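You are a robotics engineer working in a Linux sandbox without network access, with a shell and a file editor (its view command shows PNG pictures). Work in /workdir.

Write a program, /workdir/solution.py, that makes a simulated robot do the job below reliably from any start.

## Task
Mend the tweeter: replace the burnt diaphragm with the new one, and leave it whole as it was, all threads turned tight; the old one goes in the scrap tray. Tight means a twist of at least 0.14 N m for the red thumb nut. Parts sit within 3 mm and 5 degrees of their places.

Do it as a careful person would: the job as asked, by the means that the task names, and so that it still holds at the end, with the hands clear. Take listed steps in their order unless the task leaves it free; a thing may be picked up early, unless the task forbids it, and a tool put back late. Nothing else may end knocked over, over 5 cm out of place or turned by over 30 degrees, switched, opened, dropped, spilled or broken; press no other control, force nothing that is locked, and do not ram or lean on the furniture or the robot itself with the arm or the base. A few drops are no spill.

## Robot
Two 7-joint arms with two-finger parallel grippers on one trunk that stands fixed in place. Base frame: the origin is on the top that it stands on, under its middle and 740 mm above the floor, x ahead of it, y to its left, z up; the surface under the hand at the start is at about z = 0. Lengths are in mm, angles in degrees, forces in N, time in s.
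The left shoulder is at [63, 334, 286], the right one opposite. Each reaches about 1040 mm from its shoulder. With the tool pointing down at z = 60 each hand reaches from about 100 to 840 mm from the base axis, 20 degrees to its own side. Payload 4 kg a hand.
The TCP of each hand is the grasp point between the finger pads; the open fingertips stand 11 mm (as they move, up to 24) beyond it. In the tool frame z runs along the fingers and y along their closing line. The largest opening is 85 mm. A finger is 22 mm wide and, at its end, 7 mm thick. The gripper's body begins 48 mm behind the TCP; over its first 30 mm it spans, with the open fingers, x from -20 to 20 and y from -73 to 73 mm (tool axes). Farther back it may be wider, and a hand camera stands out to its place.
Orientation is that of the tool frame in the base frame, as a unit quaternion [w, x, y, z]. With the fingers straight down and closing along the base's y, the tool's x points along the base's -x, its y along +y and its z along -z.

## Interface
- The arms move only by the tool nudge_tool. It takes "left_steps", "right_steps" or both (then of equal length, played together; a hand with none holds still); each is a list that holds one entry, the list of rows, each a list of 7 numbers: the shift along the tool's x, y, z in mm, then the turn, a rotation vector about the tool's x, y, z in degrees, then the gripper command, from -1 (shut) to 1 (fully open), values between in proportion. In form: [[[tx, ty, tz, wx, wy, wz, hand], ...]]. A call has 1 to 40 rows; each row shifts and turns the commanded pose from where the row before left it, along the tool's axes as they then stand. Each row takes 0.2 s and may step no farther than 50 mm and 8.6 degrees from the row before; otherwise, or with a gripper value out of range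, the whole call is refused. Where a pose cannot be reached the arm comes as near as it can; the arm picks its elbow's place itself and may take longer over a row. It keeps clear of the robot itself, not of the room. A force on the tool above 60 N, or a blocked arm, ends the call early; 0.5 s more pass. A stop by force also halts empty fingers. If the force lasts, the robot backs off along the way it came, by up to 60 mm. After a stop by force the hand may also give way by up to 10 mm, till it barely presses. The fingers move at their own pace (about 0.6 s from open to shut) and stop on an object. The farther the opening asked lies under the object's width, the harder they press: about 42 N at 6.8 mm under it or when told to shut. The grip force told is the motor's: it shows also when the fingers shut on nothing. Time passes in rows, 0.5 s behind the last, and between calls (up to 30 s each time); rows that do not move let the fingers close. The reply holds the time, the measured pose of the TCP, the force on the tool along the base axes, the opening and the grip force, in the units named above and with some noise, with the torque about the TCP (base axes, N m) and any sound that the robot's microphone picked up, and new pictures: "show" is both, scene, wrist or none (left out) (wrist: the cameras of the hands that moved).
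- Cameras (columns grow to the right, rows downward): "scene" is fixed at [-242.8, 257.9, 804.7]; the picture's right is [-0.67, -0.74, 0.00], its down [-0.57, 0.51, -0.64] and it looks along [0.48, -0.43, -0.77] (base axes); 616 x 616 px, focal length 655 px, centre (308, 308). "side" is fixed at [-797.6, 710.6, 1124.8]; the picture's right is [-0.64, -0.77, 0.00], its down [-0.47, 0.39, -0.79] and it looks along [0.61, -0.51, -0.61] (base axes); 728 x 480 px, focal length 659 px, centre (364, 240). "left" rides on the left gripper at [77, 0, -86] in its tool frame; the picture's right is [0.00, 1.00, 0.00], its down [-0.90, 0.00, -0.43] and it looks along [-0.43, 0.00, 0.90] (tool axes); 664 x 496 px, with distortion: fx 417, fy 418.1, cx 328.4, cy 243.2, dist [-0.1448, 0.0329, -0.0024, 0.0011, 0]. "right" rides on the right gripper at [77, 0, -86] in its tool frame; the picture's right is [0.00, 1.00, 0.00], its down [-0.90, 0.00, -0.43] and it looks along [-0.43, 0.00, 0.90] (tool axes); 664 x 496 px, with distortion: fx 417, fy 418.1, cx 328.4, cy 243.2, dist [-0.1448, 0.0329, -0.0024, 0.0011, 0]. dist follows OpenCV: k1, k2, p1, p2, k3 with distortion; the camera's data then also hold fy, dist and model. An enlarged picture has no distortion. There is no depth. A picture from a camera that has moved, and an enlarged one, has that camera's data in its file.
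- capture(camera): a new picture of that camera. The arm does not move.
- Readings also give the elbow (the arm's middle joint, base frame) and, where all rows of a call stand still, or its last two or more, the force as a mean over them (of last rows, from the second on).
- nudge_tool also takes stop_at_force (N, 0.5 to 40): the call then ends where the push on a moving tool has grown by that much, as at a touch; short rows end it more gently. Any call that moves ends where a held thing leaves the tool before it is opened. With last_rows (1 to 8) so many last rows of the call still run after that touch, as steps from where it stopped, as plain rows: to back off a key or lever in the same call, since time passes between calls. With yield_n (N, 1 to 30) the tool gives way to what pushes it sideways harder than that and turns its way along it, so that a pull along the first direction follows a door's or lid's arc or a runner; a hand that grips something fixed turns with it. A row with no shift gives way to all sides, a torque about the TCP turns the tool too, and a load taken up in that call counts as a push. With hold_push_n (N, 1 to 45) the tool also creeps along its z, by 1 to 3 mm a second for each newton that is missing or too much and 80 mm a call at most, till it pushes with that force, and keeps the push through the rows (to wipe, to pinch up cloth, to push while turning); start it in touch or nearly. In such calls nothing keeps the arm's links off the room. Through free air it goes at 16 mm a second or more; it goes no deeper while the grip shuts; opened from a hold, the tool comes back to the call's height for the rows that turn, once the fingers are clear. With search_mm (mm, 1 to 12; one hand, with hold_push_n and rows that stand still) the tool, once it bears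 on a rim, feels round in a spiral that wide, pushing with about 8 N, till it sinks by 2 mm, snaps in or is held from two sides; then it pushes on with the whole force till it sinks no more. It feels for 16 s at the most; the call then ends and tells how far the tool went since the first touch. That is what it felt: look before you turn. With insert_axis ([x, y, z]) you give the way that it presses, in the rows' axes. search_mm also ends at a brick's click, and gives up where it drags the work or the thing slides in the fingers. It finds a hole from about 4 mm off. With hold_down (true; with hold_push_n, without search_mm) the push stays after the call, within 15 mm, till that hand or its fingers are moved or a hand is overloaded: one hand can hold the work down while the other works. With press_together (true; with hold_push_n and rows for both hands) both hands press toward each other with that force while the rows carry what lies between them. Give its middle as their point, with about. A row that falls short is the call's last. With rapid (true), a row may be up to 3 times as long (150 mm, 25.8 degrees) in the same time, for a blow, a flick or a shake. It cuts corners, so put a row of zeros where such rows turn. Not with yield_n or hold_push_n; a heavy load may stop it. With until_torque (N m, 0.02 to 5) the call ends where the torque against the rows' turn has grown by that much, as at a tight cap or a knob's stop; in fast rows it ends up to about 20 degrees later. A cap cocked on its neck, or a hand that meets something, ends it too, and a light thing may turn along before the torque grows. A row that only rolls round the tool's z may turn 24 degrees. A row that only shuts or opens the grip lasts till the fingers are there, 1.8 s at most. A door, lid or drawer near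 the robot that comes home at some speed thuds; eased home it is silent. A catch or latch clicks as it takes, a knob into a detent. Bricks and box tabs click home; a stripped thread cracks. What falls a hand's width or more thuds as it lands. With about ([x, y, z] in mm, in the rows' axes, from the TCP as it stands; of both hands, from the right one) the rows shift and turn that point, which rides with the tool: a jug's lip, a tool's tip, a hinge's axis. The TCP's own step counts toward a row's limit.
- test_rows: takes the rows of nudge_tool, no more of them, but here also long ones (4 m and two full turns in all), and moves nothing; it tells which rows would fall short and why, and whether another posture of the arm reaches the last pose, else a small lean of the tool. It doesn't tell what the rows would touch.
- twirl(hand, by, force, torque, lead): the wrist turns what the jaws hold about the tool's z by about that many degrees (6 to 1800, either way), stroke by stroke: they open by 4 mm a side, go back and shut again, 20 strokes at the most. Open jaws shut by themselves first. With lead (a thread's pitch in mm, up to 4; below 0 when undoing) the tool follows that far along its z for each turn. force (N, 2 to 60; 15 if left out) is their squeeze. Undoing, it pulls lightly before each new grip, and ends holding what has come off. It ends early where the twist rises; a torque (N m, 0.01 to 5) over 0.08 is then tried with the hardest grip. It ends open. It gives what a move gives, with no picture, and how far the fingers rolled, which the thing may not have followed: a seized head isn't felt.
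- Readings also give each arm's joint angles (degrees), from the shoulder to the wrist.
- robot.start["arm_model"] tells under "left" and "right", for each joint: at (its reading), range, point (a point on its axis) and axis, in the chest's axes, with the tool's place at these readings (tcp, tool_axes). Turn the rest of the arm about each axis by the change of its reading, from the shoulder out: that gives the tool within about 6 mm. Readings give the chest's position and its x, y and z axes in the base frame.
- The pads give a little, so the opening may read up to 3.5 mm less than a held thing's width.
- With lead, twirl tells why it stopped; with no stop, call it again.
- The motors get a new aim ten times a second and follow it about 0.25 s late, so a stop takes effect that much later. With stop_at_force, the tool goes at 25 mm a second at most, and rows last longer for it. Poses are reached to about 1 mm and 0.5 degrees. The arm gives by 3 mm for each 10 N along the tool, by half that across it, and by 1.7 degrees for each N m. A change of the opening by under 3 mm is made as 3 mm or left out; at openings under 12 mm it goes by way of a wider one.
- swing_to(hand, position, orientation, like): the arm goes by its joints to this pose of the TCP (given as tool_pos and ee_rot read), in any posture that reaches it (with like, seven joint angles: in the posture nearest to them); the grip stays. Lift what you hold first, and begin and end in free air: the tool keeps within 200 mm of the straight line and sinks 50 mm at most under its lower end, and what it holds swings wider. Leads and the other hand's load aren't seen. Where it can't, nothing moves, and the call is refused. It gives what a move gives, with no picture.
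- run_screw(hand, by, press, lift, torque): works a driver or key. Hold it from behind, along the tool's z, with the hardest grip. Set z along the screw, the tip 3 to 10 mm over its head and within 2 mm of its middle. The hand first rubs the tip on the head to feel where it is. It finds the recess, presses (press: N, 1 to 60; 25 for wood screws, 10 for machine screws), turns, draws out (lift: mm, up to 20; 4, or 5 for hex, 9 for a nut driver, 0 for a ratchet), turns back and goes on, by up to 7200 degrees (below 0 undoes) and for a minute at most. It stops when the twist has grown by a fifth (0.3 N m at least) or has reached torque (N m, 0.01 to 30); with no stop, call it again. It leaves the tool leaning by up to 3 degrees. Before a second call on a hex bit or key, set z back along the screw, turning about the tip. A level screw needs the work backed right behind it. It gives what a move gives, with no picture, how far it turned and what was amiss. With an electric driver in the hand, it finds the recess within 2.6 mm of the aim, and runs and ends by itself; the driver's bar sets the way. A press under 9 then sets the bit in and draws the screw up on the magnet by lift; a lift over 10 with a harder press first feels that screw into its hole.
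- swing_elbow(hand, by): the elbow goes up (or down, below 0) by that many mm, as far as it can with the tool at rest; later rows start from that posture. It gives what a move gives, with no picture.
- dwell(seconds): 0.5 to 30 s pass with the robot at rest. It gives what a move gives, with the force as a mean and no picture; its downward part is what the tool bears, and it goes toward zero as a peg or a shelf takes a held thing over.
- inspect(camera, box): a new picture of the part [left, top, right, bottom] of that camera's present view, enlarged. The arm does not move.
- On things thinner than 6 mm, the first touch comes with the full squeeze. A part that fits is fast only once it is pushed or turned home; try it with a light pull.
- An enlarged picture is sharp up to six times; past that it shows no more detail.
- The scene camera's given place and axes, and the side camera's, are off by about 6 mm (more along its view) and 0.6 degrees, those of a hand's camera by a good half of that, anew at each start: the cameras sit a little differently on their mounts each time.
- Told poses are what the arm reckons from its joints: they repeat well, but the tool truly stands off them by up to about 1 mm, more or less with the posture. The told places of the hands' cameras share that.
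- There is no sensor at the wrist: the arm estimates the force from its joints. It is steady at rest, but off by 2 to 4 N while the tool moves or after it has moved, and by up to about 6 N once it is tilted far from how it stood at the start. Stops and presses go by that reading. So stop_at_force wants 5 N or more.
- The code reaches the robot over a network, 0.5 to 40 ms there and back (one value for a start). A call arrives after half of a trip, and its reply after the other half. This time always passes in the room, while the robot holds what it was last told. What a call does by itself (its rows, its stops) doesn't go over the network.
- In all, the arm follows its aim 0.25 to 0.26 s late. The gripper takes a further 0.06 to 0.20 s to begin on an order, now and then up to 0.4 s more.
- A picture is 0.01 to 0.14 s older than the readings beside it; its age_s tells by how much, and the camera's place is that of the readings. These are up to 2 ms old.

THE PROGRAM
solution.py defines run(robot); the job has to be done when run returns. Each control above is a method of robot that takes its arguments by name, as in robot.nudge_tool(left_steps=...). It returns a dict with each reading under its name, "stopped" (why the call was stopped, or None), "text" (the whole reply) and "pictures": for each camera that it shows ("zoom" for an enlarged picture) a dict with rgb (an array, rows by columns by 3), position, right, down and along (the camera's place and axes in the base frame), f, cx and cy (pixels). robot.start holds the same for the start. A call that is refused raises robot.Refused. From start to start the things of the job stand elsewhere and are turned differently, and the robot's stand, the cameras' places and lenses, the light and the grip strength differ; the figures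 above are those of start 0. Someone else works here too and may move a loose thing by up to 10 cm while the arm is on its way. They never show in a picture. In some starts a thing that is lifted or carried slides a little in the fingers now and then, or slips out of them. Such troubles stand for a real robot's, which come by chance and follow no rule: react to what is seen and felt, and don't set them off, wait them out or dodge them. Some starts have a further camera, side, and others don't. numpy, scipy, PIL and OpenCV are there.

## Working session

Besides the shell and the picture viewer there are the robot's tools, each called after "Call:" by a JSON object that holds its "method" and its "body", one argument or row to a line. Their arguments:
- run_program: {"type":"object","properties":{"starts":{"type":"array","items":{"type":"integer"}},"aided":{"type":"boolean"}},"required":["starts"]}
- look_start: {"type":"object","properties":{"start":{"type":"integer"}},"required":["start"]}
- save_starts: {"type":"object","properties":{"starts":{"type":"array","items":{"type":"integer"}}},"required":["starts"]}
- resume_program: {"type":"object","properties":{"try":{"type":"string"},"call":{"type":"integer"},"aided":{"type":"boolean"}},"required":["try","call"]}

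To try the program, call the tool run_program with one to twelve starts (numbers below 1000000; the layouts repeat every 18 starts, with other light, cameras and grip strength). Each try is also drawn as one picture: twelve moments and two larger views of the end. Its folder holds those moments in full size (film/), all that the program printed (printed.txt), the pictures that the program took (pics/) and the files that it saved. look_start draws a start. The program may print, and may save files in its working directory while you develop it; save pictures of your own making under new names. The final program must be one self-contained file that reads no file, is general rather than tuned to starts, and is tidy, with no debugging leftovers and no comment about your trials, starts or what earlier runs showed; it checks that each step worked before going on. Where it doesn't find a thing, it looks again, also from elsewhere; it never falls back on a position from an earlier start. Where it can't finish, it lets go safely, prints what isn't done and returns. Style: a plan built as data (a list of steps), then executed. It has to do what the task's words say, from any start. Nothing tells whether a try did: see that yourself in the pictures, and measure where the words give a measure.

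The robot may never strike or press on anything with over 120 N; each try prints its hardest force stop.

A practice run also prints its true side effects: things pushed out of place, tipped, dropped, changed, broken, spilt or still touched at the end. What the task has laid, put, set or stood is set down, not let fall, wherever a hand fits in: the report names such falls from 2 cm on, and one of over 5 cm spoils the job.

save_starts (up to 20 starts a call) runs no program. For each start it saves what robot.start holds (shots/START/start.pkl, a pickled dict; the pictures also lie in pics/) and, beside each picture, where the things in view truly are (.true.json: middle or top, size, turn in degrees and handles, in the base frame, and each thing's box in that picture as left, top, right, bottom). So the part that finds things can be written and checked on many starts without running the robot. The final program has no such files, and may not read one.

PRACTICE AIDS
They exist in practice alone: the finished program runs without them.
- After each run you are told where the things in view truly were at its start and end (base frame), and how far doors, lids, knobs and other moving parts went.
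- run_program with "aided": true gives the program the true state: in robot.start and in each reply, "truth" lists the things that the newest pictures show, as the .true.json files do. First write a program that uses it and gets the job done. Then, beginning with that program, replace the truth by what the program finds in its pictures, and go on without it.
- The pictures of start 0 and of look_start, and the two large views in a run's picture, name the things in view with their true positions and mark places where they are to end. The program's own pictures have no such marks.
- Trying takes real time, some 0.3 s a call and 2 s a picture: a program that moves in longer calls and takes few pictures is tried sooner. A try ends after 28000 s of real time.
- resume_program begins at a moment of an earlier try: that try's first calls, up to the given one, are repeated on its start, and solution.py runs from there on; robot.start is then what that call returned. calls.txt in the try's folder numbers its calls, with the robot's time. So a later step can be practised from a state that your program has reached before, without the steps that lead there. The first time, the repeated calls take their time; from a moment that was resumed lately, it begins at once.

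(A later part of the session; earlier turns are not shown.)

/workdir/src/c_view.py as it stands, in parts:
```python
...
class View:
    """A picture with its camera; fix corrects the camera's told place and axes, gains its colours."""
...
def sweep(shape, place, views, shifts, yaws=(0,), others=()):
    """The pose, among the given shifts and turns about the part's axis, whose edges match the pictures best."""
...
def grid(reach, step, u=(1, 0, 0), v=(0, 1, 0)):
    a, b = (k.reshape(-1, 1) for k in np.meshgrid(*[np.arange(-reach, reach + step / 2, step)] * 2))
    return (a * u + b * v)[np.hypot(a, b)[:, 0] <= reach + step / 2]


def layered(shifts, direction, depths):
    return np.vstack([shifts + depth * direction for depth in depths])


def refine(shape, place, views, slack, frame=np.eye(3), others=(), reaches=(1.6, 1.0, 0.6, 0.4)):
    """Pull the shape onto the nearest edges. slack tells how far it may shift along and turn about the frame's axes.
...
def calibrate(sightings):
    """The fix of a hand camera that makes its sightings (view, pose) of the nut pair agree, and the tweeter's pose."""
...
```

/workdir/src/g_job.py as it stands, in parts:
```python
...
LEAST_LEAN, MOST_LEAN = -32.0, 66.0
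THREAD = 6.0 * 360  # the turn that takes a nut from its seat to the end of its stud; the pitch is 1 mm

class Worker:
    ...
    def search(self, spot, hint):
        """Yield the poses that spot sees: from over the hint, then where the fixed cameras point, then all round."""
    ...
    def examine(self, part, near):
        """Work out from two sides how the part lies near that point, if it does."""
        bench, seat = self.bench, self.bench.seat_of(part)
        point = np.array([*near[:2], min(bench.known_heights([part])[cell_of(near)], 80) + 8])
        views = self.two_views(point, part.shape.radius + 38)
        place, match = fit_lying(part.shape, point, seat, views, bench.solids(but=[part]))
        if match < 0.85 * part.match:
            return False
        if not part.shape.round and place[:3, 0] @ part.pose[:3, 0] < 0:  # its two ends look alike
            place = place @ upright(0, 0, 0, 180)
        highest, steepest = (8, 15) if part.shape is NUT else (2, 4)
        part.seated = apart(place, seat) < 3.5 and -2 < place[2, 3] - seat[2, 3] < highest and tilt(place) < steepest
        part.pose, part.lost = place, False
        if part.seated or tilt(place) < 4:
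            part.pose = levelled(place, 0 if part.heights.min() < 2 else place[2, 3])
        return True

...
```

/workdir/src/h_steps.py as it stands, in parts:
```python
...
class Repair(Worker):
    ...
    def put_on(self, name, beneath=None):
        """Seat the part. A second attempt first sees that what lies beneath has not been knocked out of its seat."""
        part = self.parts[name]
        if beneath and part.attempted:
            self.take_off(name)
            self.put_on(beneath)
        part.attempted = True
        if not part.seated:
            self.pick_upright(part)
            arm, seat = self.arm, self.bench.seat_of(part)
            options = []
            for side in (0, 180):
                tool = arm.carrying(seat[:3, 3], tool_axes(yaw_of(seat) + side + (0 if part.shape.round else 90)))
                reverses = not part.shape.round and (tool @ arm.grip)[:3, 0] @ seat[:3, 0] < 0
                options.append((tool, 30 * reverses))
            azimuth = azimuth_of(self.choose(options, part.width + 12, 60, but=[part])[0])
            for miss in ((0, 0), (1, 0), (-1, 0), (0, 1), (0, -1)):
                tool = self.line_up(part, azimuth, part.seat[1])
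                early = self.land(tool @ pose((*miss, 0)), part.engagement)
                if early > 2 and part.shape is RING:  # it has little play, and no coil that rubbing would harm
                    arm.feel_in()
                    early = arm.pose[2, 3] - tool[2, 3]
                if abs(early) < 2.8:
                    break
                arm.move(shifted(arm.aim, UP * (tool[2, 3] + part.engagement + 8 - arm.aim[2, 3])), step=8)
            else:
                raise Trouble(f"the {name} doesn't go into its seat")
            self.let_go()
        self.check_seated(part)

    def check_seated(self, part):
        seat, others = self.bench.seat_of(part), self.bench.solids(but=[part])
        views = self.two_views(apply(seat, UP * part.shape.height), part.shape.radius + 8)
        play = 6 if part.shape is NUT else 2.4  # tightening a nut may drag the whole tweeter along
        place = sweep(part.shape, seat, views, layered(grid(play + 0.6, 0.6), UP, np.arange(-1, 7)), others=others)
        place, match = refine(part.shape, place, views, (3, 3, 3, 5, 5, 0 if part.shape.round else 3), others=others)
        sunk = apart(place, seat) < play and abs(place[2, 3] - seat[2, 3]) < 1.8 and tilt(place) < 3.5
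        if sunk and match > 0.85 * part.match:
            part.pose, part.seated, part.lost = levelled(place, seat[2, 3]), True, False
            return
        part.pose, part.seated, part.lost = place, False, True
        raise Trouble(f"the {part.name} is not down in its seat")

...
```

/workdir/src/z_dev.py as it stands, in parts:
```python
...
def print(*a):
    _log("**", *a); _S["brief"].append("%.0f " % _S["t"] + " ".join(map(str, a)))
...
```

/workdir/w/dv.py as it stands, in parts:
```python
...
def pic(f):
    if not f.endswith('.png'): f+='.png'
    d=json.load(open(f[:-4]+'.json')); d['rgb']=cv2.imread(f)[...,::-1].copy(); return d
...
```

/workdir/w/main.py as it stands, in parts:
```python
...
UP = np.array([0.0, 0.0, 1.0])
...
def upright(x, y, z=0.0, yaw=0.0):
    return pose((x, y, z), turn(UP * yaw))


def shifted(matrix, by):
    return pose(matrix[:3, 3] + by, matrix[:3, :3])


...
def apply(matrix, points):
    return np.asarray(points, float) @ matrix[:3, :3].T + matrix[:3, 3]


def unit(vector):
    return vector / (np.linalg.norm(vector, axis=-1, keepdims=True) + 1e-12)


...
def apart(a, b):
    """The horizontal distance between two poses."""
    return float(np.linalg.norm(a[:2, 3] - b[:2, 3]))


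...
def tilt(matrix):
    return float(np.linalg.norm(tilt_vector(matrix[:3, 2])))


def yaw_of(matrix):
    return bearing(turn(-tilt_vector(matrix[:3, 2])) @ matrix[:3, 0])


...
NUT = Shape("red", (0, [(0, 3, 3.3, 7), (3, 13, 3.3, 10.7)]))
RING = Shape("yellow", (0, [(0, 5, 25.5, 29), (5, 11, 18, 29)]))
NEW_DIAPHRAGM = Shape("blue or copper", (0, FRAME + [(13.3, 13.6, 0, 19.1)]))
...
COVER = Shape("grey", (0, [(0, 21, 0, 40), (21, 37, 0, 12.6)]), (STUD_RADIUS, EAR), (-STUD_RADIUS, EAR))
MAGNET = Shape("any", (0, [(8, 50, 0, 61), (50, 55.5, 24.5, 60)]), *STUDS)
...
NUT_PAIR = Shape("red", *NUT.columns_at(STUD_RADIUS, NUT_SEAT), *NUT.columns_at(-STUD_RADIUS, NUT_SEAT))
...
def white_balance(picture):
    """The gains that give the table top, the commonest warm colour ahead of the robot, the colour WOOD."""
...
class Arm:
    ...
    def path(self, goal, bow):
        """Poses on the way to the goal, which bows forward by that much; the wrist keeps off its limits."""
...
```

View /workdir/w/sheet.png

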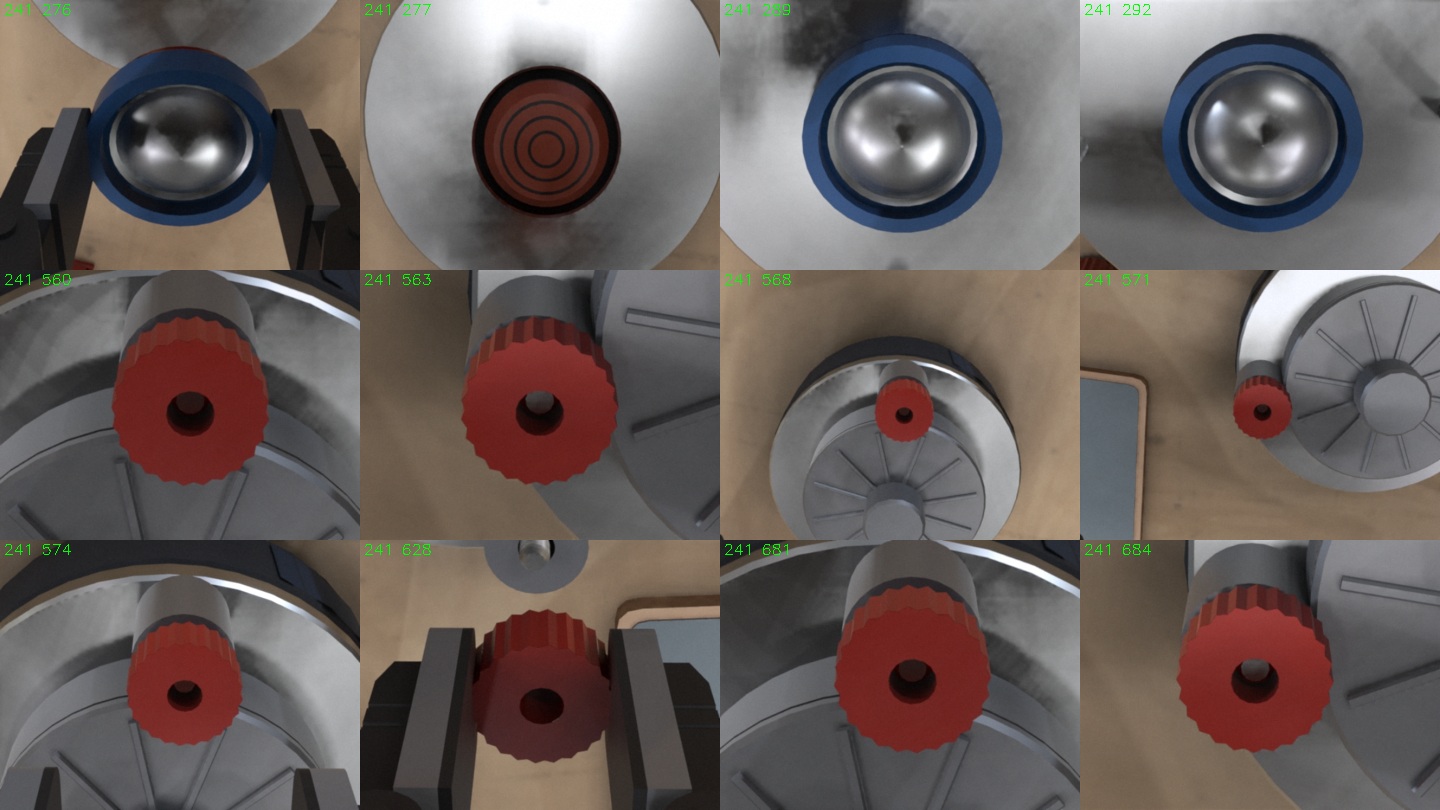

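View /workdir/w/o.png

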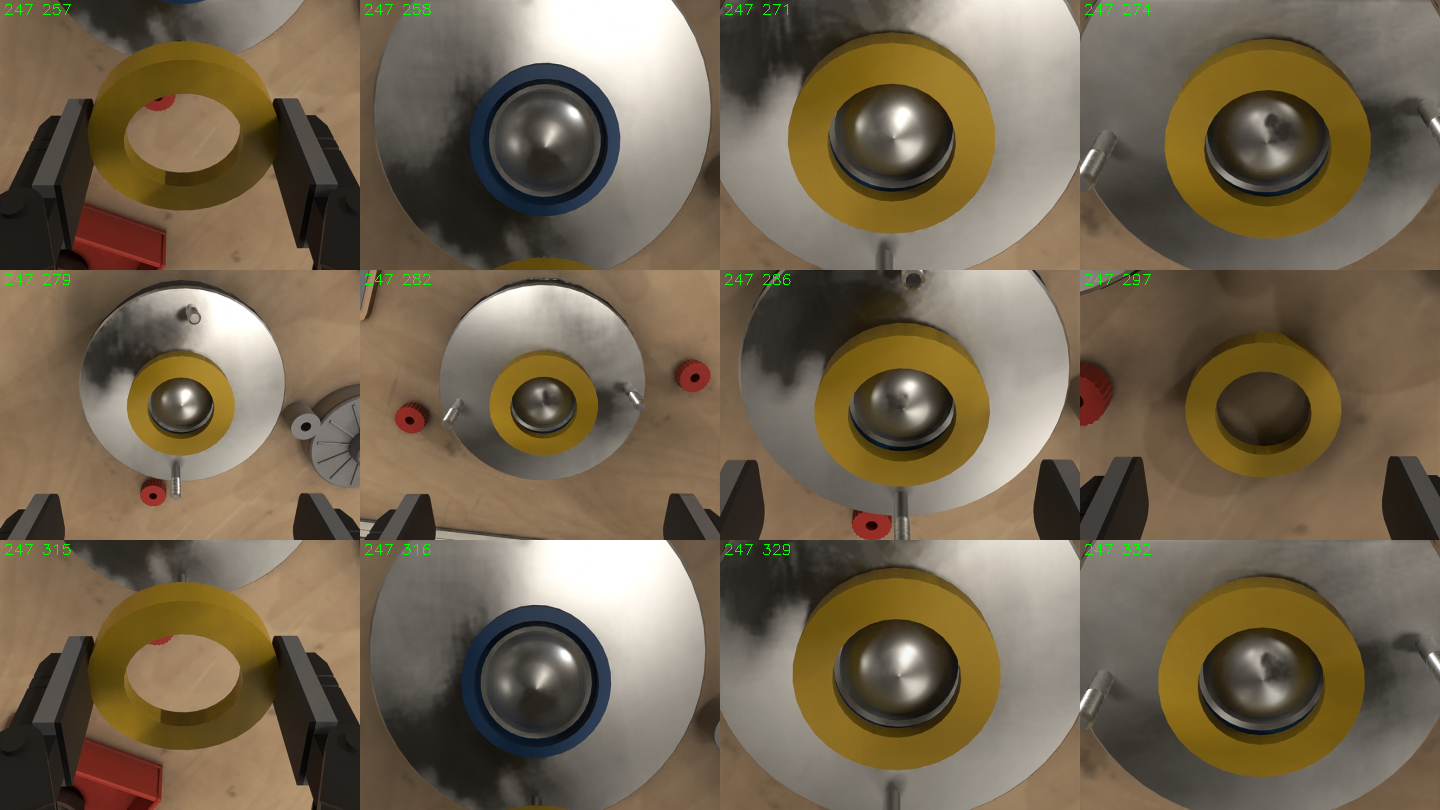

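```bash
cd /workdir; cat > w/t26.py <<'E'
import sys; sys.path.insert(0,'w')
from dv import *
d='runs/027_start241/pics/'
print(sorted(os.path.basename(f)[:-4] for f in glob.glob(d+'0[0-3]*.png')))
g=white_balance(pic(sorted(glob.glob(d+'01*_left.png'))[0]))
place=upright(173,-149,0,100); fix=np.zeros(6); S=[]
for k in (16,20,25,30):
    v=View(pic(d+'%03d_zoom'%k),fix,g); top=apply(place,UP*NUT_PAIR.height)
    place=sweep(NUT_PAIR,place,[v],layered(grid(11,1),unit(v.eye-top),np.arange(-12,13,4)),range(-8,9,2) if not S else (-1,0,1))
    place,m=refine(NUT_PAIR,place,[v],(5,5,8,.5,.5,3)); S.append((v,place)); fix,place,miss=calibrate(S)
print(fix,place[:3,3],yaw_of(place))
T=upright(174,-148.3,0,99.2)
for shape,ks,seat,oth,play in ((NUT,(560,563),T@upright(49,0,78),[(MAGNET,T),(COVER,T@upright(0,0,56))],6),(NUT,(560,563),T@upright(-49,0,78),[(MAGNET,T),(COVER,T@upright(0,0,56))],6),(NUT,(681,684),T@upright(-49,0,78),[(MAGNET,T),(COVER,T@upright(0,0,56))],6),(NEW_DIAPHRAGM,(289,292),T@upright(0,0,49),[(MAGNET,T)],2.4)):
    V=[View(pic(d+'%03d_zoom'%k),fix,g) for k in ks]
    for dx,dy in ((0,0),(.3,.2),(-.4,.3),(.2,-.5)):
        s=shifted(seat,(dx,dy,0))
        p=sweep(shape,s,V,layered(grid(play+.6,.6),UP,np.arange(-1,7)),others=oth); z=p[2,3]
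        p,m=refine(shape,p,V,(3,3,3,5,5,0),others=oth)
        print(ks,'sweep dz %.1f'%(z-s[2,3]),'apart %.1f dz %.1f tilt %.1f match %.2f'%(apart(p,s),p[2,3]-s[2,3],tilt(p),m))
E
python3 w/t26.py
```

```text
['000_left', '000_right', '000_scene', '000_side', '001_scene', '002_side', '011_left', '015_left', '016_zoom', '017_left', '020_zoom', '021_left', '025_zoom', '026_left', '030_zoom', '031_left', '032_scene', '033_side', '037_left', '038_scene', '039_side']
[-0.54 -0.06 -0.23 -0.04  0.05  0.01] [ 173.65 -148.14    0.  ] 99.59939261140416
(560, 563) sweep dz -1.0 apart 6.8 dz -1.0 tilt 0.0 match 0.00
(560, 563) sweep dz -1.0 apart 6.8 dz -1.0 tilt 0.0 match 0.00
(560, 563) sweep dz -1.0 apart 6.8 dz -1.0 tilt 0.0 match 0.00
(560, 563) sweep dz -1.0 apart 6.8 dz -1.0 tilt 0.0 match 0.00
(560, 563) sweep dz 2.0 apart 0.1 dz 1.8 tilt 0.1 match 0.99
(560, 563) sweep dz 1.0 apart 0.3 dz 1.8 tilt 0.1 match 0.99
(560, 563) sweep dz 2.0 apart 0.6 dz 1.9 tilt 0.1 match 0.99
(560, 563) sweep dz 1.0 apart 0.5 dz 1.8 tilt 0.1 match 0.99
(681, 684) sweep dz 1.0 apart 0.5 dz 1.4 tilt 0.6 match 1.00
(681, 684) sweep dz 2.0 apart 0.5 dz 1.5 tilt 0.7 match 1.00
(681, 684) sweep dz 1.0 apart 1.1 dz 1.4 tilt 0.6 match 1.00
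(681, 684) sweep dz 1.0 apart 0.4 dz 1.4 tilt 0.6 match 1.00
(289, 292) sweep dz 2.0 apart 0.2 dz 2.1 tilt 2.4 match 0.83
(289, 292) sweep dz 2.0 apart 0.5 dz 2.1 tilt 2.4 match 0.83
(289, 292) sweep dz 2.0 apart 0.3 dz 2.1 tilt 2.4 match 0.83
(289, 292) sweep dz 2.0 apart 0.7 dz 2.1 tilt 2.4 match 0.83
```

```bash
cd /workdir; cat > w/t27.py <<'E'
import glob,re,ast,numpy as np,collections
SEAT={'nut':78,'cover':56,'ring':61,'diaphragm':49}
R=collections.defaultdict(list)
for f in sorted(glob.glob('runs/0[12]*/log.txt')):
    L=open(f).read().split('\n')
    for i,l in enumerate(L):
        if '>check_seated' in l:
            kind=next(k for k in SEAT if k in l.split('[')[0])
            for j in range(i+1,min(i+30,len(L))):
                m=re.search(r'refine \w+ (\[.*\]) yaw \S+ tilt (\S+) match (\S+)',L[j])
                if m:
                    p=ast.literal_eval(m[1]); failed='not down' in L[j+1]
                    tr=[x for x in L[j+1:j+4] if 'TRUE' in x and any(k in x for k in (kind,))]
                    nxt=''
                    if failed:
                        nxt=next((x for x in L[j+1:j+40] if 'TRUE' in x and kind in x),'')
                    R[kind].append((p[2]-SEAT[kind],float(m[2]),float(m[3]),failed,f[5:-8],(tr[0] if tr and not failed else nxt).split('TRUE')[-1]))
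                    break
for k,v in R.items():
    a=np.array([x[:3] for x in v if not x[3]]); print(k,len(v),'dz pct',np.percentile(a[:,0],[0,2,10,50,90,98,100]).round(1),'tilt',np.percentile(a[:,1],[50,90,98,100]).round(1),'match',np.percentile(a[:,2],[0,2,50]))
    for x in v:
        if x[3]: print('   FAIL dz %.1f tilt %.1f match %.2f'%x[:3],x[4],x[5])
E
python3 w/t27.py
```

```text
diaphragm 101 dz pct [-1.6 -0.9 -0.4  0.5  1.2  1.5  1.8] tilt [0.9 1.7 2.4 3. ] match [0.66   0.7294 0.95  ]
   FAIL dz -2.0 tilt 1.0 match 0.99 010_start1  new diaphragm [371.0, -168.0, 59.0] -88.0 1 [49.0, 69.0]
   FAIL dz -2.2 tilt 1.2 match 0.97 010_start1  new diaphragm [372.0, -168.0, 59.0] -60.0 1 [49.0, 69.0]
   FAIL dz 2.0 tilt 2.0 match 0.86 026_start84  new diaphragm [234.0, -159.0, 60.0] -33.0 0 [50.0, 69.0]
ring 108 dz pct [-1.2 -0.8 -0.3  0.5  1.2  1.5  1.8] tilt [0.6 1.3 1.9 2.3] match [0.62   0.7014 0.97  ]
cover 77 dz pct [-1.6 -0.9 -0.6 -0.1  0.4  0.9  1.3] tilt [0.3 0.7 1.2 1.6] match [0.62   0.6856 0.81  ]
nut 149 dz pct [-1.7 -1.4 -0.8 -0.   0.7  1.3  1.7] tilt [0.4 0.7 1.1 1.2] match [0.69  0.849 0.98 ]
   FAIL dz -0.4 tilt 0.6 match 0.96 012_start47  red thumb nut [404.0, -206.0, 7.0] 8.0 0 [0.0, 13.0]
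   FAIL dz 0.3 tilt 0.4 match 0.97 012_start50  red thumb nut [268.0, -81.0, 7.0] -17.0 0 [0.0, 13.0]
   FAIL dz 1.3 tilt 0.2 match 0.94 012_start50  red thumb nut [169.0, -70.0, 85.0] 74.0 0 [78.0, 91.0]
```

```bash
cd /workdir; cat > w/t28.py <<'E'
import sys; sys.path.insert(0,'w')
from dv import *
d='runs/027_start247/pics/'
f=sorted(glob.glob(d+'01*_left.png')+glob.glob(d+'01*_right.png'))[0]; g=white_balance(pic(f)); print(f)
place=upright(479,-47,0,31); fix=np.zeros(6); S=[]
for k in (15,20,24,29):
    v=View(pic(d+'%03d_zoom'%k),fix,g); top=apply(place,UP*NUT_PAIR.height)
    place=sweep(NUT_PAIR,place,[v],layered(grid(11,1),unit(v.eye-top),np.arange(-12,13,4)),range(-8,9,2) if not S else (-1,0,1))
    place,m=refine(NUT_PAIR,place,[v],(5,5,8,.5,.5,3)); S.append((v,place)); fix,place,miss=calibrate(S)
print(fix,place[:3,3],yaw_of(place))
T=upright(480,-46,0,31)
for shape,ks,seat in ((NEW_DIAPHRAGM,(242,245),49),(RING,(271,274),61),(RING,(279,282),61),(NEW_DIAPHRAGM,(300,303),49),(RING,(329,332),61)):
    V=[View(pic(d+'%03d_zoom'%k),fix,g) for k in ks]; s=T@upright(0,0,seat); oth=[(MAGNET,T)]
    p=sweep(shape,s,V,layered(grid(3,.6),UP,np.arange(-1,7)),others=oth); z=p[2,3]
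    p,m=refine(shape,p,V,(3,3,3,5,5,0),others=oth)
    print(ks,'sweep dz %.1f'%(z-s[2,3]),'apart %.1f dz %.1f tilt %.1f match %.2f'%(apart(p,s),p[2,3]-s[2,3],tilt(p),m))
E
python3 w/t28.py; grep -h -B1 -A14 '>check_seated clamp' runs/02[2-6]*/log.txt | grep 'TRUE clamp' | awk '{print $(NF-5),$(NF-2),$(NF-1),$NF}' | sort | uniq -c | sort -rn | head -12
```

```text
runs/027_start247/pics/011_right.png
[-1.53 -7.18  2.1  -0.72  0.31  0.03] [481.59 -46.07   0.  ] 30.36167372938413
(242, 245) sweep dz 1.0 apart 2.9 dz 1.2 tilt 1.2 match 0.95
(271, 274) sweep dz 1.0 apart 0.4 dz 0.9 tilt 0.8 match 0.96
(279, 282) sweep dz 1.0 apart 0.5 dz 0.9 tilt 0.9 match 0.95
(300, 303) sweep dz 1.0 apart 1.5 dz 0.9 tilt 1.2 match 0.96
(329, 332) sweep dz 1.0 apart 1.6 dz 1.1 tilt 0.9 match 0.95
      6 -113.0, 0 [62.0, 73.0]
      3 -64.0, 0 [61.0, 73.0]
      2 -17.0, 1 [61.0, 74.0]
      2 -158.0, 0 [62.0, 73.0]
      2 -149.0, 0 [62.0, 73.0]
      2 -112.0, 0 [62.0, 73.0]
      1 -96.0, 0 [62.0, 73.0]
      1 -95.0, 2 [60.0, 74.0]
      1 -64.0, 0 [61.0, 72.0]
      1 -61.0, 0 [61.0, 73.0]
      1 -60.0, 1 [61.0, 73.0]
      1 -59.0, 0 [62.0, 73.0]
```

```bash
cd /workdir; python3 - <<'E'
def sub(f, a, b):
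    s = open(f).read(); assert s.count(a) == 1, (f, a, s.count(a)); open(f, "w").write(s.replace(a, b))
sub("src/g_job.py", """THREAD = 6.0 * 360 """, """SEAT_PLAY, SEAT_DEPTH = 6.0, 2.8  # how far aside and above its seat a seated part may seem; one not home stands 5 high
THREAD = 6.0 * 360 """)
sub("src/g_job.py", """        highest, steepest = (8, 15) if part.shape is NUT else (2, 4)
        part.seated = apart(place, seat) < 3.5 and -2 < place[2, 3] - seat[2, 3] < highest and tilt(place) < steepest
""", """        highest, steepest = (8, 15) if part.shape is NUT else (SEAT_DEPTH, 4)
        sunk = -SEAT_DEPTH < place[2, 3] - seat[2, 3] < highest
        part.seated = sunk and apart(place, seat) < SEAT_PLAY and tilt(place) < steepest
""")
sub("src/h_steps.py", "if abs(early) < 2.8:", "if abs(early) < SEAT_DEPTH:")
sub("src/h_steps.py", """        play = 6 if part.shape is NUT else 2.4  # tightening a nut may drag the whole tweeter along
        place = sweep(part.shape, seat, views, layered(grid(play + 0.6, 0.6), UP, np.arange(-1, 7)), others=others)
""", """        place = sweep(part.shape, seat, views, layered(grid(SEAT_PLAY + 0.6, 0.6), UP, np.arange(-2, 7)), others=others)
""")
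sub("src/h_steps.py", """        sunk = apart(place, seat) < play and abs(place[2, 3] - seat[2, 3]) < 1.8 and tilt(place) < 3.5
""", """        sunk = apart(place, seat) < SEAT_PLAY and abs(place[2, 3] - seat[2, 3]) < SEAT_DEPTH and tilt(place) < 3.5
""")
E
w/build final; awk 'length > 120' solution.py; grep -h -E 'found (clamp|new d|cover|burnt|first|secon)' runs/0[12]*/log.txt | awk '{ if (match($0,/, ([0-9.]+)\] tilt ([0-9]+)/,m) && m[1]>45) print $5,m[1],m[2],$NF}' | sort | uniq -c | head -70
```

```text
1756 solution.py
      2 burnt 57.0 0 seated
      6 burnt 58.0 0 seated
      1 clamp 58.0 29 29
      1 clamp 59.0 21 21
      1 clamp 59.0 25 25
      1 clamp 59.0 29 29
      1 clamp 59.0 30 30
      6 clamp 66.0 0 seated
      2 clamp 67.0 0 seated
      1 clamp 70.0 16 16
      4 cover 74.0 0 seated
      6 cover 75.0 0 seated
      2 cover 85.0 17 17
      5 cover 85.0 18 18
      1 cover 86.0 17 17
      2 cover 86.0 18 18
      1 cover 86.0 19 19
      1 first 100.0 0 0
      1 first 88.0 92 92
      1 new 59.0 0 seated
      1 new 67.0 179 179
      1 new 82.0 0 0
      1 new 83.0 0 0
      1 secon 84.0 0 0
```

```bash
cd /workdir; python3 w/unused.py; mkdir -p bak/v11; cp -r src bak/v11/; cp solution.py bak/v11/final.py; grep -n -i -E 'debug|trial|start [0-9]|open\(|imwrite|pickle|truth' solution.py
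```

```text
never loaded ['run', '_', '__init__']
[]
343:        trial = place @ upright(0, 0, 0, yaw)
346:            points, normals = shown_edges(shape, trial, view, others)
348:                pixels = view.project(apply(trial, points)[None] + shifts[:, None])
352:            best, best_score = shifted(trial, shifts[scores.argmax()]), scores.max()
```

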